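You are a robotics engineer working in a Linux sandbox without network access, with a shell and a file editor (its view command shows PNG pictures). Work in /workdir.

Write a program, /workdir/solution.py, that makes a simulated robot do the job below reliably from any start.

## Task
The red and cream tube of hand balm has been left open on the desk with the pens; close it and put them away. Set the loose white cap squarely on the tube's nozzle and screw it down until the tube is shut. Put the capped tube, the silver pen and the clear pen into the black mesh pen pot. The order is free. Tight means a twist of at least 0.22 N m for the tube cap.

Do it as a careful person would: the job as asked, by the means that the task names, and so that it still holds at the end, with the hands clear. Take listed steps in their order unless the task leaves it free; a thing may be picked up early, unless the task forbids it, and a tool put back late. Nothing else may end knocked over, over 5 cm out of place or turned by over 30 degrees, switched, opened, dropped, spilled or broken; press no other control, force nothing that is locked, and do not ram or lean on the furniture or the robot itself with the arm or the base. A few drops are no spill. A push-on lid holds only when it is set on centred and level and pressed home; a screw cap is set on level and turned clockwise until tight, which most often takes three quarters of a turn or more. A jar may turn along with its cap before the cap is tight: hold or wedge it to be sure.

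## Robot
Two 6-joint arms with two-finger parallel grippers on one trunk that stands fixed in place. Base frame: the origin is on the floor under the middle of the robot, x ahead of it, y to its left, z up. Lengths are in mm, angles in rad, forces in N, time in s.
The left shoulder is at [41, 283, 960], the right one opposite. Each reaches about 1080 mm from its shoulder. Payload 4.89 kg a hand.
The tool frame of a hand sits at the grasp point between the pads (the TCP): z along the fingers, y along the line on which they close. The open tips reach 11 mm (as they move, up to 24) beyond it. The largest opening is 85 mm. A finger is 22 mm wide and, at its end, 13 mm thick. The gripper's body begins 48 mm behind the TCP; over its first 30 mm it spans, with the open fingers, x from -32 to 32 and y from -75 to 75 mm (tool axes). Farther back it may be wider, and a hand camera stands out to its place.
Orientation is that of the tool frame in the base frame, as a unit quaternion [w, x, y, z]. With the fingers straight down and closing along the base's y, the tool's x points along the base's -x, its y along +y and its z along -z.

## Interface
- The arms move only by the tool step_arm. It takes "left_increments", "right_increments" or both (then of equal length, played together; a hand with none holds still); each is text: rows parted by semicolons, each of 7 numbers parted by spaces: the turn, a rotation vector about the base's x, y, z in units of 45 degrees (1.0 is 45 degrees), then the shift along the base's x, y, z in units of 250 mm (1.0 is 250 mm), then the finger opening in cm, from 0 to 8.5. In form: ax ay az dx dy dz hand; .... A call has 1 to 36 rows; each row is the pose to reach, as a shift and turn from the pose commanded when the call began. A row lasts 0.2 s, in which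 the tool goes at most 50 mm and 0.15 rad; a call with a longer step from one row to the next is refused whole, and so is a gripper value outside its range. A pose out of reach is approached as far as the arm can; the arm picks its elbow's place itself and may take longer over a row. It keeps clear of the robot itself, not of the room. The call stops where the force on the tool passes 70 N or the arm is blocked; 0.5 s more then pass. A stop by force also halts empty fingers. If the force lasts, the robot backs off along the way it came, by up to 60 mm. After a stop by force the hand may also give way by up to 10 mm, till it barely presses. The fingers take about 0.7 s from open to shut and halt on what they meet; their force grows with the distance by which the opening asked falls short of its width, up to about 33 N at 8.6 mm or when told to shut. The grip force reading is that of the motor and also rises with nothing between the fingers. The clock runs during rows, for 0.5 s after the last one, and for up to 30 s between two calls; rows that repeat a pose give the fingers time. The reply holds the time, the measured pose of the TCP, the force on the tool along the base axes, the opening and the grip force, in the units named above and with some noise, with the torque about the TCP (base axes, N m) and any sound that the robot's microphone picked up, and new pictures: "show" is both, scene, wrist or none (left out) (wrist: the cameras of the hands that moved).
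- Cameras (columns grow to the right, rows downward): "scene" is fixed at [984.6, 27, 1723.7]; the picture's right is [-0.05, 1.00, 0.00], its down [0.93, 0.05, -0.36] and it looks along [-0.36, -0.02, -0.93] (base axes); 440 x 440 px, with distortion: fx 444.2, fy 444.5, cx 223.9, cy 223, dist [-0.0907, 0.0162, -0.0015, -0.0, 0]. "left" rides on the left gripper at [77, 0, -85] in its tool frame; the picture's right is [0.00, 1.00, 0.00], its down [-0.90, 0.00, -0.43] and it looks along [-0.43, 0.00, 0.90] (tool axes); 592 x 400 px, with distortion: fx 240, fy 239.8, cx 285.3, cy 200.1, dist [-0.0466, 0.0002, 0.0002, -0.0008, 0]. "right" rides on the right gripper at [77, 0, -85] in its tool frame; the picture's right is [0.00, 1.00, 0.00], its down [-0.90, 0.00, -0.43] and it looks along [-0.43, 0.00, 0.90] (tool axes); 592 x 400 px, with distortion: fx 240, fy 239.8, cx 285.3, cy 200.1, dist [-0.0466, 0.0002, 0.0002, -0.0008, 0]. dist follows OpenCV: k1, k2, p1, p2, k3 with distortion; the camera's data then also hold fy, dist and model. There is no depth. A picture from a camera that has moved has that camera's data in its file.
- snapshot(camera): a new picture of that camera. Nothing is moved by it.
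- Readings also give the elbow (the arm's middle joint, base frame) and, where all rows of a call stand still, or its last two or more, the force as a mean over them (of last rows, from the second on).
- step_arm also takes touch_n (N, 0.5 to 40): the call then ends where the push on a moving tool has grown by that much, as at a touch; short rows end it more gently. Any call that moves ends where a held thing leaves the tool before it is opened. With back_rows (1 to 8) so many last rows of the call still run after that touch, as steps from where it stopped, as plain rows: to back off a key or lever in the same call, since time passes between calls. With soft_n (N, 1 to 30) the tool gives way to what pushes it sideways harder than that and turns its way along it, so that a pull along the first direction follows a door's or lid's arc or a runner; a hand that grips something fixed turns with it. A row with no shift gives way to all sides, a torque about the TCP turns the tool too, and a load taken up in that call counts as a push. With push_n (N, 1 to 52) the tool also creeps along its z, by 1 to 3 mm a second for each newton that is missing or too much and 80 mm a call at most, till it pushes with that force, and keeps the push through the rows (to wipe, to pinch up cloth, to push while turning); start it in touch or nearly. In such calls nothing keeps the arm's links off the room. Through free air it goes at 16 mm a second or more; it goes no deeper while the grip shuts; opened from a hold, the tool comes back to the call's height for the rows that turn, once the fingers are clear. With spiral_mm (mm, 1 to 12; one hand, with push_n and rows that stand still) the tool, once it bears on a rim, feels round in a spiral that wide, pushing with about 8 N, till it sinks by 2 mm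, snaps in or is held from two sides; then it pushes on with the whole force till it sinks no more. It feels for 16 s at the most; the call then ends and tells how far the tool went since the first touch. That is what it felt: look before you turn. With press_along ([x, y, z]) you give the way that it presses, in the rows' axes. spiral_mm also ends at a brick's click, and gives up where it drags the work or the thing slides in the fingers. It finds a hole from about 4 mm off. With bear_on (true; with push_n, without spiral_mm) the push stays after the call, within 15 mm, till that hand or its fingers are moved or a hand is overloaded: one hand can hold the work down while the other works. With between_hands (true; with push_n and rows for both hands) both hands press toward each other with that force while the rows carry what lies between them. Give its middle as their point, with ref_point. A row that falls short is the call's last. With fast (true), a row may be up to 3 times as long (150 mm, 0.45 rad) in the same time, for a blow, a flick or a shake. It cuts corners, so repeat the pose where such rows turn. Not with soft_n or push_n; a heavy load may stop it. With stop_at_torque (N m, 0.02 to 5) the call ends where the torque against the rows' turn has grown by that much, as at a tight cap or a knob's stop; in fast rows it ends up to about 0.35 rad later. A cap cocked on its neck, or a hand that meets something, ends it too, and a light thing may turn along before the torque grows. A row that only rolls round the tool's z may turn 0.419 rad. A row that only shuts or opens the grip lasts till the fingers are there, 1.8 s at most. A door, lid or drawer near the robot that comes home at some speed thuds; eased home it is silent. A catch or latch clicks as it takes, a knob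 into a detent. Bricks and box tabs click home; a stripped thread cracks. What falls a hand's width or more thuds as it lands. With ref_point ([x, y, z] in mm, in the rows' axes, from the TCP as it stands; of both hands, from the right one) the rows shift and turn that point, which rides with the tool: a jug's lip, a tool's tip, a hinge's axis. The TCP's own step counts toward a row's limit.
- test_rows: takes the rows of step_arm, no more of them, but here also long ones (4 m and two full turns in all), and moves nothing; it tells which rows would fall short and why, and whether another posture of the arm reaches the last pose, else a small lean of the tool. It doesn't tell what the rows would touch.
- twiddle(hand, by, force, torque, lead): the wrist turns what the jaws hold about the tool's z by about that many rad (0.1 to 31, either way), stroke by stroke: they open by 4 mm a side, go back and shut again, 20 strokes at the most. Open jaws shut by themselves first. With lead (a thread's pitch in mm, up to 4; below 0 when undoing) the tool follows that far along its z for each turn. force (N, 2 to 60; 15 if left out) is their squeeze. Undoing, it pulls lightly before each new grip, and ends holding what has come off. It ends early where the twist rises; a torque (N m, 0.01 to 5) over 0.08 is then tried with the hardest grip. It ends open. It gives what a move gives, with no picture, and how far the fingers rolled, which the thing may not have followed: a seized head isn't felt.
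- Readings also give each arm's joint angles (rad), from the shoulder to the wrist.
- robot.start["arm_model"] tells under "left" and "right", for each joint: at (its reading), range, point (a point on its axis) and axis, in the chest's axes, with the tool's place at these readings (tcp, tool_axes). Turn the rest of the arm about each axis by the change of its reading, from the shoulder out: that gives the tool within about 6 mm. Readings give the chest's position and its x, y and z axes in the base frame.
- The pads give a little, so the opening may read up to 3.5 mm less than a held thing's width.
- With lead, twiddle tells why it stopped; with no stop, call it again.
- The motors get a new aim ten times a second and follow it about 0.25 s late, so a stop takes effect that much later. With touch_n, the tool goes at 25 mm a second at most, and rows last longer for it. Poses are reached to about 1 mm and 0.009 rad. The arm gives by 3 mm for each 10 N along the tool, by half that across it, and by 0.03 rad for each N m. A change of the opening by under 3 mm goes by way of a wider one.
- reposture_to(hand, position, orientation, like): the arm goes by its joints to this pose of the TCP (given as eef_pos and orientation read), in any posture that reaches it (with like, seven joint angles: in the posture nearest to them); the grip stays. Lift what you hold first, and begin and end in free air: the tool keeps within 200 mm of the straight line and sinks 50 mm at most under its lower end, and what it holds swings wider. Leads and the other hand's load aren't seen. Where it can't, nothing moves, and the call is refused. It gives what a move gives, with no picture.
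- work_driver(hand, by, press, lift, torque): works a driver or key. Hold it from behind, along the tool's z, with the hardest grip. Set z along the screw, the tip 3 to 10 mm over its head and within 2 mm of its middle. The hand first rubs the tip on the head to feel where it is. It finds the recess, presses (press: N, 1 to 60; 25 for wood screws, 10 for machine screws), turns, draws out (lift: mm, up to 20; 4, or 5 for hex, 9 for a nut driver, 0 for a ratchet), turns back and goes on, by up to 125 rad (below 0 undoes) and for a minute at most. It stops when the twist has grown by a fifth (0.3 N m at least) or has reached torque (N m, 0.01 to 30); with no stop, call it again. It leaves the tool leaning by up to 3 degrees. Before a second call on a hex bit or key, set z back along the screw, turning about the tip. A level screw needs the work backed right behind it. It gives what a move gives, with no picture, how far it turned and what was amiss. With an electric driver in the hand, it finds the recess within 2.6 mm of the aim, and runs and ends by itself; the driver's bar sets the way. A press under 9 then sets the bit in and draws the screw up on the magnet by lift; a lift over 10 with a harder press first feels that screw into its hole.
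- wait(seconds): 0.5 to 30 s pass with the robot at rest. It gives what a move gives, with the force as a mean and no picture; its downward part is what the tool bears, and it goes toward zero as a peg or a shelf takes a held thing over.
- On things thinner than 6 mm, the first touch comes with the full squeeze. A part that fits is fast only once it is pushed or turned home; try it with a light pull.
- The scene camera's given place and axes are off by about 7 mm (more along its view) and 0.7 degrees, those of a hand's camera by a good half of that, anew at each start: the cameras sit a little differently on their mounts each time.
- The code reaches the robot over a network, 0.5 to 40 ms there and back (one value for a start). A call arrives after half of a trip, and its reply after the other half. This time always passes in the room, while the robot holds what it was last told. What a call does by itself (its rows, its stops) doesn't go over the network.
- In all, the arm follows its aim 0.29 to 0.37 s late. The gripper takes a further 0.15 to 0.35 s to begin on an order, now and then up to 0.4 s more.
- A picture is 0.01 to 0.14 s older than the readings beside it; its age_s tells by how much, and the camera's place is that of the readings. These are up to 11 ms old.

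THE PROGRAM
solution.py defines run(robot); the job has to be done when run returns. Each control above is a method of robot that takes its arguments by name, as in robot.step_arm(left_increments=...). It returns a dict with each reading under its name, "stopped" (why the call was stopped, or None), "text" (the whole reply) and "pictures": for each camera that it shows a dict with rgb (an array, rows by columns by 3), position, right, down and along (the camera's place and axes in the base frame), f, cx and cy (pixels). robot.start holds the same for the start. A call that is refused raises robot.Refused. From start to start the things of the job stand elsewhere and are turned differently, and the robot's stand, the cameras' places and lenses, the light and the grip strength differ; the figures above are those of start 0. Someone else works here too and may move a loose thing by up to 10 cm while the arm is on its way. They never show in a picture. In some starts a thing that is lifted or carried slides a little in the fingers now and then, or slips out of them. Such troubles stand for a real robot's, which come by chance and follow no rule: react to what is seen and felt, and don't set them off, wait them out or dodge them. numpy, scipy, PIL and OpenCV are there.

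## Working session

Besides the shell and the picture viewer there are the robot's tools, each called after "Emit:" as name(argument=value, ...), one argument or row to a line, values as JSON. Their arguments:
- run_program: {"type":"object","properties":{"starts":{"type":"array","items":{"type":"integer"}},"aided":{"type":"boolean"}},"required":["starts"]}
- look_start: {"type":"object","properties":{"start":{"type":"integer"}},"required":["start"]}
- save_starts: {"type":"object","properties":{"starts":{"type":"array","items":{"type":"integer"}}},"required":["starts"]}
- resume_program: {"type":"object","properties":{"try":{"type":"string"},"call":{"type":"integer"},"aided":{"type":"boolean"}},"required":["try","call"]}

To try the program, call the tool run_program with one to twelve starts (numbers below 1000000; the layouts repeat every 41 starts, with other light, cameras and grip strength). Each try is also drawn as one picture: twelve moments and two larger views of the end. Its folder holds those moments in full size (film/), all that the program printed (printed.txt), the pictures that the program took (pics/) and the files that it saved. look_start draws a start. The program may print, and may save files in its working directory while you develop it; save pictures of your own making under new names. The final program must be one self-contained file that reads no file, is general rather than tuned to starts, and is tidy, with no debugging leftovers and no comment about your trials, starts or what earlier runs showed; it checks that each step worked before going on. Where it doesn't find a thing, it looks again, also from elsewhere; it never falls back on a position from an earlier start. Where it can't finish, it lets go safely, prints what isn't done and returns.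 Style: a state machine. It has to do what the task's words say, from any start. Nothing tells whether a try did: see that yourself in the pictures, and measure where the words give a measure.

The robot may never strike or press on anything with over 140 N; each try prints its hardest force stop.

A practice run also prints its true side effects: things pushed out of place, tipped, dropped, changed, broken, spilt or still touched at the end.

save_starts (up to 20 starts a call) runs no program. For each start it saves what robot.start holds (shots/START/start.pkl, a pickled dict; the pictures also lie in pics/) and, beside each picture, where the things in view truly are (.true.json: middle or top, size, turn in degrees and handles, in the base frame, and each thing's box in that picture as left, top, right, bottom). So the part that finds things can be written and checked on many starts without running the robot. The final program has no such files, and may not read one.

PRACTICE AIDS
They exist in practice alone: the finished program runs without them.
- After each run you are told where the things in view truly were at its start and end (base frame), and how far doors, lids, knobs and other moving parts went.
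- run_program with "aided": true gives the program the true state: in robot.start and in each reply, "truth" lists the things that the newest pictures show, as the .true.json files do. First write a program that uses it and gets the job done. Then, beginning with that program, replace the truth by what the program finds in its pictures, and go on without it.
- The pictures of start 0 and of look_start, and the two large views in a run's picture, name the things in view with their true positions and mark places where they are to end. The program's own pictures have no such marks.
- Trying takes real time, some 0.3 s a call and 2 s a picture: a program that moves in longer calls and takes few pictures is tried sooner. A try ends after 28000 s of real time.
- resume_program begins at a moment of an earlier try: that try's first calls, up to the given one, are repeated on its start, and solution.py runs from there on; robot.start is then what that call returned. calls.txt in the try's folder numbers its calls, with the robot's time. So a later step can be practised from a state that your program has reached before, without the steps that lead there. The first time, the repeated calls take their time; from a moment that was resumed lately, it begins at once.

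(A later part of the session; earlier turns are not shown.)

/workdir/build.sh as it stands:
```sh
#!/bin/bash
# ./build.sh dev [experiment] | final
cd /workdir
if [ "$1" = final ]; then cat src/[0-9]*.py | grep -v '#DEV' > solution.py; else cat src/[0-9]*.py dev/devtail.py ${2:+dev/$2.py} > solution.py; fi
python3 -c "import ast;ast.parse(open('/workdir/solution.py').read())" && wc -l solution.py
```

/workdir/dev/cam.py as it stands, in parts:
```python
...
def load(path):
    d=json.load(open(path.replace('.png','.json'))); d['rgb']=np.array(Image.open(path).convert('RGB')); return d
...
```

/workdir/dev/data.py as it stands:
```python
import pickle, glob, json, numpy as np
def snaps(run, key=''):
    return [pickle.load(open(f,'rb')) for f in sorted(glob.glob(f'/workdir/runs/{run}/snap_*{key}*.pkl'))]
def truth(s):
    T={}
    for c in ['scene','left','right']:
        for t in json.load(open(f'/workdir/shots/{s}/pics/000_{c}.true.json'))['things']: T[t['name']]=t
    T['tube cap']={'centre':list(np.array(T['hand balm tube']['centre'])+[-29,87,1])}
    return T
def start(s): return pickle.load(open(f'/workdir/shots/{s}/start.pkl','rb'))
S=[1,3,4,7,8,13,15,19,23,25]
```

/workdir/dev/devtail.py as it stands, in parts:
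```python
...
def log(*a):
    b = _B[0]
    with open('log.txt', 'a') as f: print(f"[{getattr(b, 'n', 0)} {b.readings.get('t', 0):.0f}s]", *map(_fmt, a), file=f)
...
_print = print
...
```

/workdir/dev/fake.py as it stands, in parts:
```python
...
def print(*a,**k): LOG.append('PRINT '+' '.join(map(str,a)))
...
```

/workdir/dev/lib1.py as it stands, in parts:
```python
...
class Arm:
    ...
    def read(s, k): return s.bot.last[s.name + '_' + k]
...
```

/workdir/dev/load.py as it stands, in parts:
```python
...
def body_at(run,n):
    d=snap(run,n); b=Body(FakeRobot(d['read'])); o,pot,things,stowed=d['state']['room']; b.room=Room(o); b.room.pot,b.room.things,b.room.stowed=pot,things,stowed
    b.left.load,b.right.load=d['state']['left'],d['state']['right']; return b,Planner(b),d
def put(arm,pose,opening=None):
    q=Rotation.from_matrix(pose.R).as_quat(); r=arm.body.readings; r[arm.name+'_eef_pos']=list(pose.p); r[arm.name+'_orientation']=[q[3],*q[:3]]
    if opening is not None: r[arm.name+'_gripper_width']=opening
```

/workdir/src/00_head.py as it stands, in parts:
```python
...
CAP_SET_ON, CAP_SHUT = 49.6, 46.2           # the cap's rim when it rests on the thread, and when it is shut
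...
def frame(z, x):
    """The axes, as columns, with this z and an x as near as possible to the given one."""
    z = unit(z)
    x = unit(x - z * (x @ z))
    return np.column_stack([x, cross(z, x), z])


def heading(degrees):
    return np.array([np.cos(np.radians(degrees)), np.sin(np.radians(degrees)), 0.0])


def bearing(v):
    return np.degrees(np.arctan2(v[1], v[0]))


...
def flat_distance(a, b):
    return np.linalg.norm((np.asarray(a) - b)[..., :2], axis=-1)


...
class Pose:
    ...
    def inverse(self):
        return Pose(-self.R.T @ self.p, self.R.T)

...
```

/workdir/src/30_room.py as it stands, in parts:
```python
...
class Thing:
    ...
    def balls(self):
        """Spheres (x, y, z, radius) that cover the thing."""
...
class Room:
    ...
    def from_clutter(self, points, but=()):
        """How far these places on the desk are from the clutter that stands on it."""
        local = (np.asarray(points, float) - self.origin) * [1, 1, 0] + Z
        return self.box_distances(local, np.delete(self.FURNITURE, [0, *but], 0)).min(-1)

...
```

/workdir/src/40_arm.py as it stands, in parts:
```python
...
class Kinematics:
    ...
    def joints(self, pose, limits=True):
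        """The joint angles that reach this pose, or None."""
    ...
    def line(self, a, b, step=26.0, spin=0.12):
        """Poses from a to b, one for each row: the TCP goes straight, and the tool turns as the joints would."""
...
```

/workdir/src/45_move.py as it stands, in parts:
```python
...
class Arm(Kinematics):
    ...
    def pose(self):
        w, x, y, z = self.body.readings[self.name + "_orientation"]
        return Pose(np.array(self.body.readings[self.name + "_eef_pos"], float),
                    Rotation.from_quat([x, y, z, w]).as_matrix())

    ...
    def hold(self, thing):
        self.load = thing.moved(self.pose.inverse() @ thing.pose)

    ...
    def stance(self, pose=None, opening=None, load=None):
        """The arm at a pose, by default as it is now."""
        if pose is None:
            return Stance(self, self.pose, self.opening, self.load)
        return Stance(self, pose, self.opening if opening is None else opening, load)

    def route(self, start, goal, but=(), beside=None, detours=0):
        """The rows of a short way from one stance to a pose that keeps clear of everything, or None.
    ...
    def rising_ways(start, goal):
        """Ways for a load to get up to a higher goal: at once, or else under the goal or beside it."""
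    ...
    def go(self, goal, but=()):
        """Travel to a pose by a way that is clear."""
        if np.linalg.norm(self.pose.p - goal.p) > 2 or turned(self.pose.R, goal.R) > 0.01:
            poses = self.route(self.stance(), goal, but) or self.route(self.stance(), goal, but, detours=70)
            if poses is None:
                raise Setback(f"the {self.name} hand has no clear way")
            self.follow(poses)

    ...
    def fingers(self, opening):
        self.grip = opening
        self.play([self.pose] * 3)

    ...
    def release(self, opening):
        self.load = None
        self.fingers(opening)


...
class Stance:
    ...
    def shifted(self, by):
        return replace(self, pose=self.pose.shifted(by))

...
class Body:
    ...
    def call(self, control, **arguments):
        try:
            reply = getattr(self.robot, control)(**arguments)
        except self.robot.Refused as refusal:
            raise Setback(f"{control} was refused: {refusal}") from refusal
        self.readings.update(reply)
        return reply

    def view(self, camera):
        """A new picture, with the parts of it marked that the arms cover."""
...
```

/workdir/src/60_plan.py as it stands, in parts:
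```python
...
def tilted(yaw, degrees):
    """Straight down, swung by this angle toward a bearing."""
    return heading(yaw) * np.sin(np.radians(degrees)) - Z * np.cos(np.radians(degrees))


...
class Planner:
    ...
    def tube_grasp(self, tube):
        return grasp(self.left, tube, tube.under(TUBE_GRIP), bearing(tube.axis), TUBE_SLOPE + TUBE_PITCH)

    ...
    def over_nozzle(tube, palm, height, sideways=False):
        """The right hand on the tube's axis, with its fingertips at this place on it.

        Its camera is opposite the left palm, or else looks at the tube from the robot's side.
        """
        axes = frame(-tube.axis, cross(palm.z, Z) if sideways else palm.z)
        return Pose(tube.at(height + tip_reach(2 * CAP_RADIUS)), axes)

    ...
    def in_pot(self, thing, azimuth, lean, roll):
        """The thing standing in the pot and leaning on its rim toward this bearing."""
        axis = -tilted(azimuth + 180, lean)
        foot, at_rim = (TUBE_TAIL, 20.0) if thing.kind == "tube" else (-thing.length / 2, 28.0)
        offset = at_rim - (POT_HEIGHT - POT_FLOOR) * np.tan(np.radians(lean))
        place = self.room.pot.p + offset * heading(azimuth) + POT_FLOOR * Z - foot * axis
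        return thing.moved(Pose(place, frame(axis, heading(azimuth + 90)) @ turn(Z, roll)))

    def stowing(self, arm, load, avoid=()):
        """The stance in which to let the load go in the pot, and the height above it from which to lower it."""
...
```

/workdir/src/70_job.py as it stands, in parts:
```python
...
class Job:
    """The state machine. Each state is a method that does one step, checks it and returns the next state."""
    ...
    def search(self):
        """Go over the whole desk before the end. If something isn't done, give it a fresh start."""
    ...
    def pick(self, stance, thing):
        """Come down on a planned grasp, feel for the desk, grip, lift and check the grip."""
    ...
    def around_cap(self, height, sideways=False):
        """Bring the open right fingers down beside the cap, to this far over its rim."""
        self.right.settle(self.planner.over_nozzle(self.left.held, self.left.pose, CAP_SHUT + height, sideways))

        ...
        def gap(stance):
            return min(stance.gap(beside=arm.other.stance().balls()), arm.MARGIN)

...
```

```bash
cd /workdir/dev; sed -n '120,200p' fake.py; cat > t92.py <<'E'
from load import *
b,p,d=body_at('036_start177',161)
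L,R=b.left,b.right
tube=L.held
put(R,p.over_nozzle(tube,L.pose,CAP_SHUT+5),24); R.hold(tube); L.load=None; put(L,L.home,50)
st,entry=p.stowing(R,R.load)
goal=st.pose.shifted(entry*Z)
print('pot',b.room.pot.p,'origin',b.room.origin,'goal gap',R.stance(goal,24,R.load).gap([]))
for q in R.route(R.stance(),goal,[]):
    s=R.stance(q,24,R.load); h=s.held
    print(h.p.round(), 'tail h',(h.balls()[:,2].min()-b.room.desk).round(), 'potdist',flat_distance(h.p,b.room.pot.p).round(), 'gap',s.gap().round(1))
E
python3 t92.py
```

```text
    return [lying('pen',t.at(W.rng.normal(0,7)),bearing(t.axis)%180,room.desk,length=153,score=.45) if t.kind=='pen' else replace(t,score=1.) for t in W.room.things]
def Map(*a): return len(W.room.stowed)
def shows_more(a,b): return b>a
def survey(self):
    self.room=self.body.room=Room(W.room.origin); self.planner=Planner(self.body); self.surveyed=True; self.send_home(); return self.look
Job.survey=survey
def true_room(s,tr=true_room):
    global truth
    k,truth=truth,true_of
    try: return tr(s)
    finally: truth=k
def trial(seed,slip=None,moves=None):
    LOG.clear(); W.rng=np.random.default_rng(seed); s=seed%30
    W.room=true_room(s); W.held={}; W.capped=False; W.calls=W.hits=0; p0=W.room.pot.p
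    W.slip=[0,.1,.25][seed//30%3] if slip is None else slip; W.moves=[3,2,1][seed//30%3] if moves is None else moves
    job=Job(FakeRobot(start(s))); W.body=job.body; t=time.time()
    try: job.run()
    except Exception: LOG.append(traceback.format_exc())
    ok=len(W.room.stowed)==3 and W.capped and not W.held
    sb=[l[15:] for l in LOG if l.startswith('PRINT Setb') and 'left the tool' not in l]
    open(f'/tmp/fake_{seed}.txt','w').write('\n'.join(l for l in LOG if not l.startswith(('STATE','again','touch','grip','pot ','pre ','set ','twid','tube in','cap in','lowered'))))
    builtins.print(seed,'ok  ' if ok else 'FAIL',f'{time.time()-t:.0f}s calls {W.calls} slips {sum("SLIP" in l for l in LOG)} hits {W.hits} nudges {sum(l.startswith("nudge") for l in LOG)} shifts {sum(l.startswith("shift") for l in LOG)} pot {flat_distance(W.room.pot.p,job.pot_place):.0f}',{k[:34]:sb.count(k) for k in sb},'' if 'Done' in LOG[-1] else LOG[-1][-150:],flush=True)
if __name__=='__main__':
    for seed in (range(*map(int,ARG[0].split(':'))) if ':' in ARG[0] else map(int,ARG)): trial(seed)
pot [ 793.33 -150.84  753.1 ] origin [705.  -50.  753.1] goal gap 15.934442802201488
[836.  68. 835.] tail h 40.0 potdist 223.0 gap 36.2
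[830.  43. 835.] tail h 40.0 potdist 197.0 gap 35.6
[823.  19. 834.] tail h 39.0 potdist 172.0 gap 35.4
[816.  -6. 833.] tail h 40.0 potdist 147.0 gap 35.6
[809. -30. 833.] tail h 40.0 potdist 122.0 gap 36.2
[802. -54. 833.] tail h 41.0 potdist 97.0 gap 37.2
[802. -54. 833.] tail h 41.0 potdist 97.0 gap 37.2
[802. -54. 859.] tail h 67.0 potdist 97.0 gap 41.9
[802. -54. 885.] tail h 92.0 potdist 97.0 gap 42.0
[802. -54. 910.] tail h 118.0 potdist 97.0 gap 46.2
[802. -54. 910.] tail h 118.0 potdist 97.0 gap 46.2
[802. -79. 910.] tail h 118.0 potdist 72.0 gap 25.0
[ 802. -104.  910.] tail h 118.0 potdist 48.0 gap 15.9
[ 802. -129.  910.] tail h 118.0 potdist 23.0 gap 15.9
[ 802. -154.  910.] tail h 118.0 potdist 9.0 gap 15.9
[ 802. -154.  910.] tail h 118.0 potdist 9.0 gap 15.9
```

```bash
cd /workdir/dev; cat >> t92.py <<'E'
print(ps(st.pose),entry)
start=R.stance()
for way in R.rising_ways(start,goal):
    pts=[start.pose,*way,goal]
    out=[]
    for a,c in zip(pts,pts[1:]):
        g=[replace(start,pose=q).gap([],L.stance().balls()) for q in R.line(a,c)]
        out.append(round(min(g),1))
    print([ (w.p-goal.p).round() for w in way], out)
E
python3 t92.py | tail -14; cat > t93.py <<'E'
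import re,glob
for f in sorted(glob.glob('/workdir/runs/0[23]*/log.txt')):
    L=open(f).read().split('\n')
    for i,l in enumerate(L):
        m=re.search(r'SLIP <(\w+) \[\s*([-\d.]+)\s+([-\d.]+)\s+([-\d.]+)\s*\] ax (\S+).*edge (\d+) high (\d+)',l)
        if m and int(m[7])>65:
            nxt=next((x for x in L[i:] if ' seen ' in x),'')
            c=re.findall(r'<'+m[1]+r' \[\s*([-\d.]+)\s+([-\d.]+)',nxt)
            pot=re.findall(r'<pot \[\s*([-\d.]+)\s+([-\d.]+)',nxt)
            if not pot: continue
            print(f.split('/')[-2],m[1],'h',m[7],'edge',m[6],'ax',m[5],'pot',[round(float(pot[0][k])-float(m[2+k])) for k in (0,1)],'->',[(round(float(a)-float(m[2])),round(float(b)-float(m[3]))) for a,b in c], 'caught' if any('caught' in x for x in L[i:i+8]) else '')
E
python3 t93.py
```

```text
[ 802. -154.  910.] tail h 118.0 potdist 9.0 gap 15.9
[ 802. -154.  910.] tail h 118.0 potdist 9.0 gap 15.9
[ 816. -159.  881.] z:160/12 x:-109 103.0
[array([-71., -71., -77.]), array([-71., -71.,   0.])] [np.float64(-16.7), np.float64(10.8), np.float64(15.9)]
[array([   0., -100.,  -77.]), array([   0., -100.,    0.])] [np.float64(-29.7), np.float64(42.4), np.float64(15.9)]
[array([ 71., -71., -77.]), array([ 71., -71.,   0.])] [np.float64(18.6), -inf, -inf]
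[array([100.,   0., -77.]), array([100.,   0.,   0.])] [-inf, -inf, -inf]
[array([ 71.,  71., -77.]), array([71., 71.,  0.])] [-inf, -inf, -inf]
[array([  0., 100., -77.]), array([  0., 100.,   0.])] [np.float64(35.4), np.float64(41.9), np.float64(15.9)]
[array([-71.,  71., -77.]), array([-71.,  71.,   0.])] [np.float64(10.8), np.float64(10.8), np.float64(15.9)]
[array([ 24., 230.,   2.])] [np.float64(62.8), np.float64(14.8)]
[array([ 18., 172.,   2.])] [np.float64(56.4), np.float64(14.6)]
[array([ 12., 115.,   2.])] [np.float64(50.0), np.float64(14.5)]
[array([  0.,   0., -77.])] [np.float64(-44.6), np.float64(-35.2)]
021_start16 cap h 109 edge 104 ax -95/13 pot [38, -150] -> [(-23, 15)] 
026_start5 tube h 68 edge 134 ax -104/11 pot [-43, -178] -> [(-7, -2)] 
031_start17 tube h 151 edge 112 ax -78/14 pot [-25, -92] -> [(-79, 0)] 
032_start24 pen h 136 edge 143 ax -68/72 pot [-45, 0] -> [(23, -73)] 
034_start124 tube h 72 edge 136 ax -102/11 pot [3, -167] -> [(22, -30)] 
034_start124 tube h 80 edge 139 ax -104/14 pot [0, -172] -> [(-52, 7)] 
034_start124 pen h 159 edge 173 ax 104/90 pot [-35, 159] -> [(89, 311), (20, 55)] 
034_start125 pen h 119 edge 168 ax -104/88 pot [-71, -120] -> [(8, 11), (124, -12)] 
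034_start131 cap h 175 edge 133 ax -97/21 pot [-76, -89] -> [(1, 87)] 
034_start138 pen h 149 edge 128 ax -73/57 pot [-93, 7] -> [(40, -7), (141, 101)] 
034_start86 cap h 179 edge 128 ax -107/16 pot [90, -276] -> [(10, 51)] 
036_start166 tube h 77 edge 138 ax -107/17 pot [-40, -235] -> [(-82, -30)] 
036_start166 pen h 113 edge 195 ax -77/85 pot [-98, -94] -> [(12, -7), (-26, 44)] 
036_start169 tube h 66 edge 136 ax -104/12 pot [-40, -180] -> [(-5, 8)] 
036_start170 tube h 157 edge 106 ax -61/10 pot [-28, -72] -> [(-63, 5)] 
036_start177 tube h 77 edge 139 ax -99/18 pot [-51, -243] -> [(-39, -65)] 
036_start177 tube h 181 edge 105 ax -36/10 pot [-18, -41] -> [] 
```

```bash
cd /workdir/dev; cat > expdrop.py <<'E'

_screw = Job.screw
_S = dict(n=0)
def screw(self):
    if not _S['n']: return _screw(self)
    self.right.fingers(40.0); self.around_cap(25)
    return self.pass_tube
def stow(self):
    arm, room = self.right, self.room
    if arm.load.kind != 'tube': raise SystemExit
    lean, roll = [(12, 0), (12, 90), (0, 0), (24, 0)][(_S['n'] + int(room.pot.p[1])) % 4]
    best = None
    for x, y, az, flip in itertools.product((130, 150, 170), (80, 110, 140, 170, 200), (-90,), (0, 180)):
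        th = self.planner.in_pot(arm.load, az, lean, roll + flip)
        place = room.origin + [x, y, 160]
        pose = Pose(place, th.pose.R) @ arm.load.pose.inverse()
        q = arm.joints(pose)
        if q is None or arm.stance(pose, 24, arm.load).gap(beside=self.left.stance().balls()) < 15: continue
        free = min([flat_distance(t.balls()[:, :3], place).min() for t in room.things + [room.pot]])
        s = min(free, 110) + 0.5 * x - 5 * abs(q[5])
        if best is None or s > best[0]: best = s, pose, free
    arm.go(best[1])
    held = arm.held
    arm.release(40.0)
    self.body.call('wait', seconds=1.5)
    arm.go(arm.home)
    self.body.view('scene')
    T = {t['name']: t for t in self.body.readings.get('truth') or []}
    c = T.get('hand balm tube', {}).get('centre')
    log('DROP', lean, roll, round(best[2]), c and np.round(np.array(c) - held.p))
    _S['n'] += 1
    self.troubles = []
    if _S['n'] >= 8 or not c or c[2] < 700: raise SystemExit
    return self.look
Job.screw, Job.stow = screw, stow
E
cd ..; ./build.sh dev expdrop
```

```text
2287 solution.py
```

Emit:
run_program(
  starts=[164,175,176,180,174,171],
  aided=true,
)

```text
start 164: the program ran to its end; ended at 754 s after 364 calls; force stops 0; side effects: balm on the floor; balm/cap on the floor; balm/cap was dropped, not set down; picture: runs/037_start164/film.png
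truly, at the start (base frame, mm): hand balm tube middle [799.0, 143.0, 759.0], turned -1.0 degrees; pen pot middle [724.0, -132.0, 802.0], turned 34.0 degrees; silver pen middle [827.0, 35.0, 758.0], turned -35.0 degrees; clear pen middle [932.0, 59.0, 758.0], turned 109.0 degrees; tube cap middle [770.0, 230.0, 760.0], turned -90.0 degrees
truly, at the end (base frame, mm): hand balm tube middle [319.0, 18.0, 6.0], turned 110.0 degrees; pen pot middle [724.0, -132.0, 802.0], turned 34.0 degrees; silver pen middle [818.0, 17.0, 758.0], turned -30.0 degrees; clear pen middle [932.0, 59.0, 758.0], turned 109.0 degrees
truly, parts that move: volume knob turns from 0 (shut) to 270 (open) degrees: 0 at the start, 0 to 0 on the way, 0 at the end; mic gain knob turns from 0 (shut) to 270 (open) degrees: 0 at the start, 0 to 0 on the way, 0 at the end; line gain knob turns from 0 (shut) to 270 (open) degrees: 0 at the start, 0 to 0 on the way, 0 at the end; monitor screen turns from 0 (shut) to 16 (open) degrees: -0 at the start, -0 to -0 on the way, -0 at the end; bench side speaker power button slides from 0 (shut) to 2 (open) mm: -0 at the start, -0 to -0 on the way, -0 at the end; mouse click button slides from 0 (shut) to 1 (open) mm: -0 at the start, -0 to -0 on the way, -0 at the end; monitor brighter button slides from 0 (shut) to 2 (open) mm: -0 at the start, -0 to -0 on the way, -0 at the end; mouse wheel turns from 0 (shut) to 360 (open) degrees: 0 at the start, 0 to 0 on the way, 0 at the end
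Setback: the left hand was stopped: stopped in row 7 (left hand): the held thing left the tool; the commanded pose is now the measured one.
Setback: the right hand was stopped: stopped in row 7 (right hand): the held thing left the tool; the commanded pose is now the measured one.
Setback: the left hand was stopped: stopped in row 7 (left hand): the held thing left the tool; the commanded pose is now the measured one.

start 175: the program crashed; ended at 259 s after 123 calls; force stops 0; side effects: balm/cap is still touched; picture: runs/037_start175/film.png
truly, at the start (base frame, mm): hand balm tube middle [899.0, 93.0, 759.0], turned -1.0 degrees; pen pot middle [792.0, -50.0, 802.0], turned -118.0 degrees; silver pen middle [921.0, -142.0, 758.0], turned 99.0 degrees; clear pen middle [982.0, 106.0, 758.0], turned 118.0 degrees; bench side speaker level knob middle [1011.0, -462.0, 970.0], turned to 135.0 degrees (shut 0.0, open 270.0)
truly, at the end (base frame, mm): hand balm tube middle [891.0, 94.0, 831.0], turned 81.0 degrees; pen pot middle [792.0, -50.0, 802.0], turned -118.0 degrees; silver pen middle [921.0, -142.0, 758.0], turned 99.0 degrees; clear pen middle [982.0, 106.0, 758.0], turned 118.0 degrees; tube cap middle [888.0, 70.0, 879.0], turned 23.0 degrees; silver pen button middle [910.0, -71.0, 758.0], slid to -0.0 (shut 0.0, open 4.0); sticky note pad middle [1096.0, 168.0, 757.0], turned -87.0 degrees; volume knob middle [1146.0, 27.0, 778.0], turned to 0.0 degrees (shut 0.0, open 270.0); usb adapter middle [1187.0, 54.0, 918.0], turned -98.0 degrees; mic gain knob middle [1145.0, -43.0, 780.0], turned to 0.0 degrees (shut 0.0, open 270.0); phantom power button middle [1150.0, -23.0, 776.0], slid to -0.0 (shut 0.0, open 2.0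); jack adapter middle [1188.0, 127.0, 919.0], turned -40.0 degrees; line gain knob middle [1144.0, -88.0, 780.0], turned to 0.0 degrees (shut 0.0, open 270.0); cable clip middle [1172.0, 214.0, 905.0], turned -65.0 degrees; audio interface middle [1202.0, -40.0, 777.0], turned -92.0 degrees; interface lead middle [1240.0, 87.0, 784.0]
truly, parts that move: bench side speaker level knob turns from 0 (shut) to 270 (open) degrees: 135 at the start, 135 to 135 on the way, 135 at the end; volume knob turns from 0 (shut) to 270 (open) degrees: 0 at the start, 0 to 0 on the way, 0 at the end; mic gain knob turns from 0 (shut) to 270 (open) degrees: 0 at the start, 0 to 0 on the way, 0 at the end; line gain knob turns from 0 (shut) to 270 (open) degrees: 0 at the start, 0 to 0 on the way, 0 at the end; monitor screen turns from 0 (shut) to 16 (open) degrees: -0 at the start, -0 to -0 on the way, -0 at the end; silver pen button slides from 0 (shut) to 4 (open) mm: -0 at the start, -0 to -0 on the way, -0 at the end; monitor dimmer button slides from 0 (shut) to 2 (open) mm: -0 at the start, -0 to -0 on the way, -0 at the end; clear pen button slides from 0 (shut) to 4 (open) mm: -0 at the start, -0 to -0 on the way, -0 at the end
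Traceback (most recent call last):
  File "solution.py", line 2251, in run
    try: _run(robot)
         ~~~~^^^^^^^
  File "solution.py", line 2203, in run
    Job(robot).run()
    ~~~~~~~~~~~~~~^^
  File "solution.py", line 1639, in run
    state = state()
  File "solution.py", line 2274, in stow
    arm.go(best[1])
           ~~~~^^^
TypeError: 'NoneType' object is not subscriptable

start 176: the program ran to its end; ended at 370 s after 174 calls; force stops 0; side effects: balm on the floor; balm/cap on the floor; balm/cap was dropped, not set down; picture: runs/037_start176/film.png
truly, at the start (base frame, mm): hand balm tube middle [799.0, 143.0, 759.0], turned -1.0 degrees; pen pot middle [745.0, -83.0, 802.0], turned -13.0 degrees; silver pen middle [864.0, -92.0, 758.0], turned 91.0 degrees; clear pen middle [957.0, 32.0, 758.0], turned 67.0 degrees; tube cap middle [770.0, 230.0, 760.0], turned -90.0 degrees
truly, at the end (base frame, mm): hand balm tube middle [538.0, 261.0, 6.0], turned 114.0 degrees; pen pot middle [745.0, -83.0, 802.0], turned -13.0 degrees; silver pen middle [864.0, -92.0, 758.0], turned 91.0 degrees; clear pen middle [957.0, 32.0, 758.0], turned 67.0 degrees
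truly, parts that move: volume knob turns from 0 (shut) to 270 (open) degrees: 0 at the start, 0 to 0 on the way, 0 at the end; mic gain knob turns from 0 (shut) to 270 (open) degrees: 0 at the start, 0 to 0 on the way, 0 at the end; line gain knob turns from 0 (shut) to 270 (open) degrees: 0 at the start, 0 to 0 on the way, 0 at the end; monitor screen turns from 0 (shut) to 16 (open) degrees: -0 at the start, -0 to -0 on the way, -0 at the end; bench side speaker power button slides from 0 (shut) to 2 (open) mm: -0 at the start, -0 to -0 on the way, -0 at the end; mouse click button slides from 0 (shut) to 1 (open) mm: -0 at the start, -0 to -0 on the way, -0 at the end; monitor power button slides from 0 (shut) to 2 (open) mm: -0 at the start, -0 to -0 on the way, -0 at the end; monitor dimmer button slides from 0 (shut) to 2 (open) mm: -0 at the start, -0 to -0 on the way, -0 at the end

start 180: the program crashed; ended at 289 s after 141 calls; force stops 0; side effects: balm/cap is still touched; picture: runs/037_start180/film.png
truly, at the start (base frame, mm): hand balm tube middle [899.0, 43.0, 759.0], turned -1.0 degrees; pen pot middle [896.0, -104.0, 802.0], turned 136.0 degrees; silver pen middle [1006.0, -140.0, 758.0], turned 90.0 degrees; clear pen middle [1022.0, 38.0, 758.0], turned -175.0 degrees
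truly, at the end (base frame, mm): hand balm tube middle [891.0, 93.0, 833.0], turned 82.0 degrees; pen pot middle [896.0, -104.0, 802.0], turned 136.0 degrees; silver pen middle [1006.0, -140.0, 758.0], turned 90.0 degrees; clear pen middle [1022.0, 38.0, 758.0], turned -175.0 degrees; tube cap middle [888.0, 69.0, 881.0], turned 27.0 degrees; clear pen button middle [944.0, 31.0, 758.0], slid to -0.0 (shut 0.0, open 4.0); silver pen button middle [1005.0, -68.0, 758.0], slid to -0.0 (shut 0.0, open 4.0); sticky note pad middle [1096.0, 118.0, 757.0], turned -87.0 degrees; volume knob middle [1146.0, -23.0, 778.0], turned to 0.0 degrees (shut 0.0, open 270.0); jack adapter middle [1188.0, 77.0, 919.0], turned -40.0 degrees; cable clip middle [1172.0, 164.0, 905.0], turned -65.0 degrees; usb adapter middle [1187.0, 4.0, 918.0], turned -98.0 degrees; phantom power button middle [1150.0, -73.0, 776.0], slid to -0.0 (shut 0.0, open 2.0); mic gain knob middle [1145.0, -93.0, 780.0], turned to 0.0 degrees (shut 0.0, open 270.0); red video plug middle [1046.0, 321.0, 760.0], turned 42.0 degrees; line gain knob middle [1144.0, -138.0, 780.0], turned to 0.0 degrees (shut 0.0, open 270.0)
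truly, parts that move: volume knob turns from 0 (shut) to 270 (open) degrees: 0 at the start, 0 to 0 on the way, 0 at the end; monitor screen turns from 0 (shut) to 16 (open) degrees: -0 at the start, -0 to -0 on the way, -0 at the end; mic gain knob turns from 0 (shut) to 270 (open) degrees: 0 at the start, 0 to 0 on the way, 0 at the end; line gain knob turns from 0 (shut) to 270 (open) degrees: 0 at the start, 0 to 0 on the way, 0 at the end; laptop second ctrl key slides from 0 (shut) to 1 (open) mm: -0 at the start, -0 to -0 on the way, -0 at the end; laptop fn key slides from 0 (shut) to 1 (open) mm: -0 at the start, -0 to -0 on the way, -0 at the end; laptop second shift key slides from 0 (shut) to 1 (open) mm: -0 at the start, -0 to -0 on the way, -0 at the end; laptop second alt key slides from 0 (shut) to 1 (open) mm: -0 at the start, -0 to -0 on the way, -0 at the end
Traceback (most recent call last):
  File "solution.py", line 2251, in run
    try: _run(robot)
         ~~~~^^^^^^^
  File "solution.py", line 2203, in run
    Job(robot).run()
    ~~~~~~~~~~~~~~^^
  File "solution.py", line 1639, in run
    state = state()
  File "solution.py", line 2274, in stow
    arm.go(best[1])
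           ~~~~^^^
TypeError: 'NoneType' object is not subscriptable

start 174: the program crashed; ended at 249 s after 118 calls; force stops 0; side effects: balm/cap is still touched; picture: runs/037_start174/film.png
truly, at the start (base frame, mm): hand balm tube middle [849.0, 93.0, 759.0], turned -1.0 degrees; pen pot middle [813.0, -131.0, 802.0], turned 139.0 degrees; silver pen middle [933.0, -94.0, 758.0], turned -121.0 degrees; clear pen middle [979.0, -7.0, 758.0], turned -3.0 degrees; bench side speaker level knob middle [961.0, -462.0, 970.0], turned to 135.0 degrees (shut 0.0, open 270.0); grey laptop lid middle [857.0, -450.0, 770.0], turned to -0.0 degrees (shut 0.0, open 105.0); grey laptop middle [858.0, -451.0, 759.0], turned -147.0 degrees
truly, at the end (base frame, mm): hand balm tube middle [838.0, 95.0, 835.0], turned 73.0 degrees; pen pot middle [813.0, -131.0, 802.0], turned 139.0 degrees; silver pen middle [933.0, -94.0, 758.0], turned -121.0 degrees; clear pen middle [979.0, -7.0, 758.0], turned -3.0 degrees; tube cap middle [834.0, 80.0, 887.0], turned -6.0 degrees; sticky note pad middle [1046.0, 168.0, 757.0], turned -87.0 degrees; clear pen button middle [1057.0, -11.0, 758.0], slid to -0.0 (shut 0.0, open 4.0); volume knob middle [1096.0, 27.0, 778.0], turned to 0.0 degrees (shut 0.0, open 270.0); usb adapter middle [1137.0, 54.0, 918.0], turned -98.0 degrees; jack adapter middle [1138.0, 127.0, 919.0], turned -40.0 degrees; phantom power button middle [1100.0, -23.0, 776.0], slid to -0.0 (shut 0.0, open 2.0); mic gain knob middle [1095.0, -43.0, 780.0], turned to 0.0 degrees (shut 0.0, open 270.0); cable clip middle [1122.0, 214.0, 905.0], turned -65.0 degrees; line gain knob middle [1094.0, -88.0, 780.0], turned to 0.0 degrees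 (shut 0.0, open 270.0); audio interface middle [1152.0, -40.0, 777.0], turned -92.0 degrees; red video plug middle [996.0, 371.0, 760.0], turned 42.0 degrees
truly, parts that move: bench side speaker level knob turns from 0 (shut) to 270 (open) degrees: 135 at the start, 135 to 135 on the way, 135 at the end; grey laptop lid turns from 0 (shut) to 105 (open) degrees: -0 at the start, -0 to -0 on the way, -0 at the end; volume knob turns from 0 (shut) to 270 (open) degrees: 0 at the start, 0 to 0 on the way, 0 at the end; mic gain knob turns from 0 (shut) to 270 (open) degrees: 0 at the start, 0 to 0 on the way, 0 at the end; line gain knob turns from 0 (shut) to 270 (open) degrees: 0 at the start, 0 to 0 on the way, 0 at the end; monitor screen turns from 0 (shut) to 16 (open) degrees: -0 at the start, -0 to -0 on the way, -0 at the end; monitor dimmer button slides from 0 (shut) to 2 (open) mm: -0 at the start, -0 to -0 on the way, -0 at the end; monitor brighter button slides from 0 (shut) to 2 (open) mm: -0 at the start, -0 to -0 on the way, -0 at the end
Traceback (most recent call last):
  File "solution.py", line 2251, in run
    try: _run(robot)
         ~~~~^^^^^^^
  File "solution.py", line 2203, in run
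    Job(robot).run()
    ~~~~~~~~~~~~~~^^
  File "solution.py", line 1639, in run
    state = state()
  File "solution.py", line 2274, in stow
    arm.go(best[1])
           ~~~~^^^
TypeError: 'NoneType' object is not subscriptable

start 171: the program crashed; ended at 440 s after 214 calls; force stops 0; side effects: balm/cap is still touched; picture: runs/037_start171/film.png
truly, at the start (base frame, mm): hand balm tube middle [799.0, 143.0, 759.0], turned -1.0 degrees; pen pot middle [756.0, -42.0, 802.0], turned -102.0 degrees; silver pen middle [957.0, 48.0, 758.0], turned -24.0 degrees; clear pen middle [894.0, 223.0, 758.0], turned -119.0 degrees; tube cap middle [770.0, 230.0, 760.0], turned -90.0 degrees
truly, at the end (base frame, mm): hand balm tube middle [809.0, 87.0, 815.0], turned 161.0 degrees; pen pot middle [750.0, -51.0, 802.0], turned -98.0 degrees; silver pen middle [957.0, 48.0, 758.0], turned -24.0 degrees; clear pen middle [894.0, 223.0, 758.0], turned -119.0 degrees; tube cap middle [805.0, 77.0, 867.0], turned 105.0 degrees; silver pen button middle [1023.0, 19.0, 758.0], slid to -0.0 (shut 0.0, open 4.0); volume knob middle [1046.0, 77.0, 778.0], turned to 0.0 degrees (shut 0.0, open 270.0); sticky note pad middle [996.0, 218.0, 757.0], turned -87.0 degrees; mic gain knob middle [1045.0, 7.0, 780.0], turned to 0.0 degrees (shut 0.0, open 270.0); phantom power button middle [1050.0, 27.0, 776.0], slid to -0.0 (shut 0.0, open 2.0); usb adapter middle [1087.0, 104.0, 918.0], turned -98.0 degrees; line gain knob middle [1044.0, -38.0, 780.0], turned to 0.0 degrees (shut 0.0, open 270.0); jack adapter middle [1089.0, 177.0, 919.0], turned -40.0 degrees; cable clip middle [1072.0, 264.0, 905.0], turned -65.0 degrees; audio interface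 middle [1102.0, 10.0, 777.0], turned -92.0 degrees; mouse click button middle [1048.0, -130.0, 780.0], slid to -0.0 (shut 0.0, open 1.0)
truly, parts that move: volume knob turns from 0 (shut) to 270 (open) degrees: 0 at the start, 0 to 0 on the way, 0 at the end; mic gain knob turns from 0 (shut) to 270 (open) degrees: 0 at the start, 0 to 0 on the way, 0 at the end; line gain knob turns from 0 (shut) to 270 (open) degrees: 0 at the start, 0 to 0 on the way, 0 at the end; monitor screen turns from 0 (shut) to 16 (open) degrees: -0 at the start, -0 to -0 on the way, -0 at the end; bench side speaker power button slides from 0 (shut) to 2 (open) mm: -0 at the start, -0 to -0 on the way, -0 at the end; mouse click button slides from 0 (shut) to 1 (open) mm: -0 at the start, -0 to -0 on the way, -0 at the end; monitor power button slides from 0 (shut) to 2 (open) mm: -0 at the start, -0 to -0 on the way, -0 at the end; clear pen button slides from 0 (shut) to 4 (open) mm: -0 at the start, -0 to -0 on the way, -0 at the end
Setback: the left hand was stopped: stopped in row 21 (left hand): the held thing left the tool; the commanded pose is now the measured one.
Traceback (most recent call last):
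  File "solution.py", line 2251, in run
    try: _run(robot)
         ~~~~^^^^^^^
  File "solution.py", line 2203, in run
    Job(robot).run()
    ~~~~~~~~~~~~~~^^
  File "solution.py", line 1639, in run
    state = state()
  File "solution.py", line 2274, in stow
    arm.go(best[1])
           ~~~~^^^
TypeError: 'NoneType' object is not subscriptable
```

```bash
cd /workdir; grep -h DROP runs/037*/log.txt | sed 's/^.*DROP//' | sort -n -k1,1 -k2,2
```

```text
 0 0 123 [-246.  181. -906.]
 12 0 92 [  12.    2. -153.]
 12 0 97 [-465. -126. -908.]
 12 90 103 [  17.   75. -153.]
 12 90 69 [  46.   63. -154.]
 12 90 92 [  28.   80. -154.]
 24 0 104 [  -6. -129. -145.]
 24 0 107 [  -3.  -68. -152.]
```

```bash
cd /workdir/dev; cat > expdrop.py <<'E'

_S = dict(n=0)
def drop(self):
    arm, room = self.left, self.room
    lean, roll = [(12, 0), (12, 90), (24, 0), (24, 90)][(_S['n'] + int(room.pot.p[1])) % 4]
    best = None
    for x, y, yaw, way in itertools.product((170, 200, 230), range(60, 330, 30), (-90, -70, -50), (1, -1)):
        axis = -tilted(yaw + 180 + roll * way, lean)
        seam = heading(yaw + 90)
        place = room.origin + [x, y, 160]
        for flip in (1, -1):
            pose = Pose(place, frame(axis, flip * seam)) @ arm.load.pose.inverse()
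            q = arm.joints(pose)
            if q is None or arm.stance(pose, 60, arm.load).gap(beside=self.right.stance(self.right.home).balls()) < 15: continue
            free = min([flat_distance(t.balls()[:, :3], place).min() for t in room.things + [room.pot]] + [room.from_clutter(place) + 20])
            s = min(free, 110) + 0.4 * x + 30 * axis[0]
            if best is None or s > best[0]: best = s, pose, free
    if not best: raise SystemExit
    self.right.go(self.right.home)
    arm.go(best[1])
    held = arm.held
    arm.release(70.0)
    self.body.call('wait', seconds=1.5)
    arm.go(arm.home)
    self.body.view('scene')
    T = {t['name']: t for t in self.body.readings.get('truth') or []}
    c = T.get('hand balm tube', {}).get('centre')
    d = c and np.array(c) - held.p
    b = bearing(held.axis)
    log('DROP', lean, roll, 'free', round(best[2]), 'along/across/z', c and [round(d @ heading(b)), round(d @ heading(b + 90)), round(d[2])])
    _S['n'] += 1
    self.troubles = []
    if _S['n'] >= 14 or not c or c[2] < 700: raise SystemExit
    return self.look
def take_tube(self):
    self.pick(self.planner.tube_grasp(self.target), self.target)
    return self.drop if self.left.load.capped else self.take_cap
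def regrip(self):
    self.around_cap(60)
    return self.drop
def inspect_pen(self):
    raise SystemExit
Job.drop, Job.take_tube, Job.regrip, Job.inspect_pen = drop, take_tube, regrip, inspect_pen
Job.STUCK = 99
def print(*a, **k):
    if 'file' in k: _print(*a, **k)
E
cd ..; ./build.sh dev expdrop
```

```text
2298 solution.py
```

Emit:
run_program(
  starts=[205,217,176,164,246,258],
  aided=true,
)

```text
start 205: the program ran to its end; ended at 622 s after 315 calls; force stops 0; side effects: none; picture: runs/038_start205/film.png
truly, at the start (base frame, mm): hand balm tube middle [799.0, 143.0, 759.0], turned -1.0 degrees; pen pot middle [724.0, -132.0, 802.0], turned 34.0 degrees; silver pen middle [827.0, 35.0, 758.0], turned -35.0 degrees; clear pen middle [932.0, 59.0, 758.0], turned 109.0 degrees; bench side speaker level knob middle [911.0, -412.0, 970.0], turned to 135.0 degrees (shut 0.0, open 270.0); bench side speaker power button middle [972.0, -271.0, 968.0], slid to -0.0 (shut 0.0, open 2.0)
truly, at the end (base frame, mm): hand balm tube middle [1041.0, 188.0, 768.0], turned 89.0 degrees; pen pot middle [724.0, -132.0, 802.0], turned 34.0 degrees; silver pen middle [827.0, 35.0, 758.0], turned -35.0 degrees; clear pen middle [932.0, 59.0, 758.0], turned 109.0 degrees; laptop second ctrl key middle [878.0, 469.0, 766.0], slid to -0.0 (shut 0.0, open 1.0); laptop fn key middle [856.0, 494.0, 766.0], slid to -0.0 (shut 0.0, open 1.0); laptop second shift key middle [887.0, 487.0, 766.0], slid to -0.0 (shut 0.0, open 1.0); red video plug middle [946.0, 421.0, 760.0], turned 42.0 degrees; laptop enter key middle [904.0, 496.0, 766.0], slid to -0.0 (shut 0.0, open 1.0); laptop second alt key middle [837.0, 515.0, 766.0], slid to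 -0.0 (shut 0.0, open 1.0); laptop slash key middle [864.0, 513.0, 766.0], slid to -0.0 (shut 0.0, open 1.0); laptop quote key middle [884.0, 519.0, 766.0], slid to -0.0 (shut 0.0, open 1.0); laptop full stop key middle [851.0, 527.0, 766.0], slid to -0.0 (shut 0.0, open 1.0); laptop backslash key middle [923.0, 503.0, 766.0], slid to -0.0 (shut 0.0, open 1.0); laptop semicolon key middle [871.0, 533.0, 766.0], slid to -0.0 (shut 0.0, open 1.0); laptop close bracket key middle [907.0, 521.0, 766.0], slid to -0.0 (shut 0.0, open 1.0)
truly, parts that move: bench side speaker level knob turns from 0 (shut) to 270 (open) degrees: 135 at the start, 135 to 135 on the way, 135 at the end; bench side speaker power button slides from 0 (shut) to 2 (open) mm: -0 at the start, -0 to -0 on the way, -0 at the end; volume knob turns from 0 (shut) to 270 (open) degrees: 0 at the start, 0 to 0 on the way, 0 at the end; mic gain knob turns from 0 (shut) to 270 (open) degrees: 0 at the start, 0 to 0 on the way, 0 at the end; line gain knob turns from 0 (shut) to 270 (open) degrees: 0 at the start, 0 to 0 on the way, 0 at the end; monitor screen turns from 0 (shut) to 16 (open) degrees: -0 at the start, -0 to -0 on the way, -0 at the end; mouse click button slides from 0 (shut) to 1 (open) mm: -0 at the start, -0 to -0 on the way, -0 at the end; monitor dimmer button slides from 0 (shut) to 2 (open) mm: -0 at the start, -0 to -0 on the way, -0 at the end

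start 217: the program ran to its end; ended at 373 s after 181 calls; force stops 0; side effects: none; picture: runs/038_start217/film.png
truly, at the start (base frame, mm): hand balm tube middle [799.0, 143.0, 759.0], turned -1.0 degrees; pen pot middle [745.0, -83.0, 802.0], turned -13.0 degrees; silver pen middle [864.0, -92.0, 758.0], turned 91.0 degrees; clear pen middle [957.0, 32.0, 758.0], turned 67.0 degrees
truly, at the end (base frame, mm): hand balm tube middle [1012.0, 14.0, 759.0], turned -160.0 degrees; pen pot middle [745.0, -83.0, 802.0], turned -13.0 degrees; silver pen middle [864.0, -92.0, 758.0], turned 91.0 degrees; clear pen middle [958.0, 32.0, 758.0], turned 67.0 degrees
truly, parts that move: volume knob turns from 0 (shut) to 270 (open) degrees: 0 at the start, 0 to 0 on the way, 0 at the end; mic gain knob turns from 0 (shut) to 270 (open) degrees: 0 at the start, 0 to 0 on the way, -0 at the end; line gain knob turns from 0 (shut) to 270 (open) degrees: 0 at the start, 0 to 0 on the way, 0 at the end; monitor screen turns from 0 (shut) to 16 (open) degrees: -0 at the start, -0 to -0 on the way, -0 at the end; bench side speaker power button slides from 0 (shut) to 2 (open) mm: -0 at the start, -0 to -0 on the way, -0 at the end; mouse click button slides from 0 (shut) to 1 (open) mm: -0 at the start, -0 to -0 on the way, -0 at the end; monitor dimmer button slides from 0 (shut) to 2 (open) mm: -0 at the start, -0 to -0 on the way, -0 at the end; monitor brighter button slides from 0 (shut) to 2 (open) mm: -0 at the start, -0 to -0 on the way, -0 at the end

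start 176: the program ran to its end; ended at 946 s after 457 calls; force stops 0; side effects: balm/cap was dropped, not set down; picture: runs/038_start176/film.png
truly, at the start (base frame, mm): hand balm tube middle [799.0, 143.0, 759.0], turned -1.0 degrees; pen pot middle [745.0, -83.0, 802.0], turned -13.0 degrees; silver pen middle [864.0, -92.0, 758.0], turned 91.0 degrees; clear pen middle [957.0, 32.0, 758.0], turned 67.0 degrees; tube cap middle [770.0, 230.0, 760.0], turned -90.0 degrees
truly, at the end (base frame, mm): hand balm tube middle [820.0, 275.0, 759.0], turned 155.0 degrees; pen pot middle [718.0, 11.0, 802.0], turned -14.0 degrees; silver pen middle [864.0, -92.0, 758.0], turned 91.0 degrees; clear pen middle [1015.0, 16.0, 758.0], turned 92.0 degrees
truly, parts that move: volume knob turns from 0 (shut) to 270 (open) degrees: 0 at the start, 0 to 0 on the way, 0 at the end; mic gain knob turns from 0 (shut) to 270 (open) degrees: 0 at the start, 0 to 0 on the way, 0 at the end; line gain knob turns from 0 (shut) to 270 (open) degrees: 0 at the start, 0 to 0 on the way, 0 at the end; monitor screen turns from 0 (shut) to 16 (open) degrees: -0 at the start, -0 to -0 on the way, -0 at the end; bench side speaker power button slides from 0 (shut) to 2 (open) mm: -0 at the start, -0 to -0 on the way, -0 at the end; mouse click button slides from 0 (shut) to 1 (open) mm: -0 at the start, -0 to -0 on the way, -0 at the end; monitor power button slides from 0 (shut) to 2 (open) mm: -0 at the start, -0 to -0 on the way, -0 at the end; monitor dimmer button slides from 0 (shut) to 2 (open) mm: -0 at the start, -0 to -0 on the way, -0 at the end

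start 164: the program ran to its end; ended at 1287 s after 625 calls; force stops 0; side effects: balm/cap was dropped, not set down; picture: runs/038_start164/film.png
truly, at the start (base frame, mm): hand balm tube middle [799.0, 143.0, 759.0], turned -1.0 degrees; pen pot middle [724.0, -132.0, 802.0], turned 34.0 degrees; silver pen middle [827.0, 35.0, 758.0], turned -35.0 degrees; clear pen middle [932.0, 59.0, 758.0], turned 109.0 degrees; tube cap middle [770.0, 230.0, 760.0], turned -90.0 degrees
truly, at the end (base frame, mm): hand balm tube middle [952.0, 243.0, 767.0], turned -133.0 degrees; pen pot middle [724.0, -132.0, 802.0], turned 34.0 degrees; silver pen middle [746.0, 52.0, 758.0], turned -29.0 degrees; clear pen middle [943.0, 53.0, 758.0], turned 98.0 degrees
truly, parts that move: volume knob turns from 0 (shut) to 270 (open) degrees: 0 at the start, 0 to 0 on the way, 0 at the end; mic gain knob turns from 0 (shut) to 270 (open) degrees: 0 at the start, 0 to 0 on the way, 0 at the end; line gain knob turns from 0 (shut) to 270 (open) degrees: 0 at the start, 0 to 0 on the way, 0 at the end; monitor screen turns from 0 (shut) to 16 (open) degrees: -0 at the start, -0 to -0 on the way, -0 at the end; bench side speaker power button slides from 0 (shut) to 2 (open) mm: -0 at the start, -0 to -0 on the way, -0 at the end; mouse click button slides from 0 (shut) to 1 (open) mm: -0 at the start, -0 to -0 on the way, -0 at the end; monitor brighter button slides from 0 (shut) to 2 (open) mm: -0 at the start, -0 to -0 on the way, -0 at the end; mouse wheel turns from 0 (shut) to 360 (open) degrees: 0 at the start, 0 to 0 on the way, 0 at the end

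start 246: the program ran to its end; ended at 887 s after 426 calls; force stops 0; side effects: balm/cap was dropped, not set down; picture: runs/038_start246/film.png
truly, at the start (base frame, mm): hand balm tube middle [799.0, 143.0, 759.0], turned -1.0 degrees; pen pot middle [724.0, -132.0, 802.0], turned 34.0 degrees; silver pen middle [827.0, 35.0, 758.0], turned -35.0 degrees; clear pen middle [932.0, 59.0, 758.0], turned 109.0 degrees; bench side speaker level knob middle [911.0, -412.0, 970.0], turned to 135.0 degrees (shut 0.0, open 270.0); bench side speaker power button middle [972.0, -271.0, 968.0], slid to -0.0 (shut 0.0, open 2.0); grey laptop lid middle [807.0, -400.0, 770.0], turned to -0.0 degrees (shut 0.0, open 105.0); grey laptop middle [808.0, -401.0, 759.0], turned -147.0 degrees
truly, at the end (base frame, mm): hand balm tube middle [993.0, 250.0, 767.0], turned -83.0 degrees; pen pot middle [724.0, -132.0, 802.0], turned 34.0 degrees; silver pen middle [827.0, 35.0, 758.0], turned -35.0 degrees; clear pen middle [932.0, 59.0, 758.0], turned 109.0 degrees; laptop second ctrl key middle [878.0, 469.0, 766.0], slid to -0.0 (shut 0.0, open 1.0); laptop fn key middle [856.0, 494.0, 766.0], slid to -0.0 (shut 0.0, open 1.0); laptop second shift key middle [887.0, 487.0, 766.0], slid to -0.0 (shut 0.0, open 1.0); red video plug middle [946.0, 421.0, 760.0], turned 42.0 degrees; laptop enter key middle [904.0, 496.0, 766.0], slid to -0.0 (shut 0.0, open 1.0); laptop second alt key middle [837.0, 515.0, 766.0], slid to -0.0 (shut 0.0, open 1.0); laptop slash key middle [864.0, 513.0, 766.0], slid to -0.0 (shut 0.0, open 1.0); laptop quote key middle [884.0, 519.0, 766.0], slid to -0.0 (shut 0.0, open 1.0); laptop full stop key middle [851.0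, 527.0, 766.0], slid to -0.0 (shut 0.0, open 1.0); laptop backslash key middle [923.0, 503.0, 766.0], slid to -0.0 (shut 0.0, open 1.0); laptop semicolon key middle [871.0, 533.0, 766.0], slid to -0.0 (shut 0.0, open 1.0); laptop close bracket key middle [907.0, 521.0, 766.0], slid to -0.0 (shut 0.0, open 1.0)
truly, parts that move: bench side speaker level knob turns from 0 (shut) to 270 (open) degrees: 135 at the start, 135 to 135 on the way, 135 at the end; bench side speaker power button slides from 0 (shut) to 2 (open) mm: -0 at the start, -0 to -0 on the way, -0 at the end; grey laptop lid turns from 0 (shut) to 105 (open) degrees: -0 at the start, -0 to -0 on the way, -0 at the end; volume knob turns from 0 (shut) to 270 (open) degrees: 0 at the start, 0 to 0 on the way, 0 at the end; mic gain knob turns from 0 (shut) to 270 (open) degrees: 0 at the start, 0 to 0 on the way, 0 at the end; line gain knob turns from 0 (shut) to 270 (open) degrees: 0 at the start, 0 to 0 on the way, 0 at the end; monitor screen turns from 0 (shut) to 16 (open) degrees: -0 at the start, -0 to -0 on the way, -0 at the end; mouse click button slides from 0 (shut) to 1 (open) mm: -0 at the start, -0 to -0 on the way, -0 at the end

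start 258: the program ran to its end; ended at 857 s after 414 calls; force stops 0; side effects: none; picture: runs/038_start258/film.png
truly, at the start (base frame, mm): hand balm tube middle [799.0, 143.0, 759.0], turned -1.0 degrees; pen pot middle [745.0, -83.0, 802.0], turned -13.0 degrees; silver pen middle [864.0, -92.0, 758.0], turned 91.0 degrees; clear pen middle [957.0, 32.0, 758.0], turned 67.0 degrees; tube cap middle [770.0, 230.0, 760.0], turned -90.0 degrees
truly, at the end (base frame, mm): hand balm tube middle [714.0, 192.0, 759.0], turned -79.0 degrees; pen pot middle [745.0, -83.0, 802.0], turned -13.0 degrees; silver pen middle [864.0, -92.0, 758.0], turned 91.0 degrees; clear pen middle [945.0, -59.0, 758.0], turned 47.0 degrees; tube cap middle [662.0, 182.0, 766.0], turned -88.0 degrees
truly, parts that move: volume knob turns from 0 (shut) to 270 (open) degrees: 0 at the start, 0 to 0 on the way, 0 at the end; mic gain knob turns from 0 (shut) to 270 (open) degrees: 0 at the start, 0 to 0 on the way, 0 at the end; line gain knob turns from 0 (shut) to 270 (open) degrees: 0 at the start, 0 to 0 on the way, 0 at the end; monitor screen turns from 0 (shut) to 16 (open) degrees: -0 at the start, -0 to -0 on the way, -0 at the end; bench side speaker power button slides from 0 (shut) to 2 (open) mm: -0 at the start, -0 to -0 on the way, -0 at the end; mouse click button slides from 0 (shut) to 1 (open) mm: -0 at the start, -0 to -0 on the way, -0 at the end; monitor brighter button slides from 0 (shut) to 2 (open) mm: -0 at the start, -0 to -0 on the way, -0 at the end; monitor power button slides from 0 (shut) to 2 (open) mm: -0 at the start, -0 to -0 on the way, -0 at the end
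```

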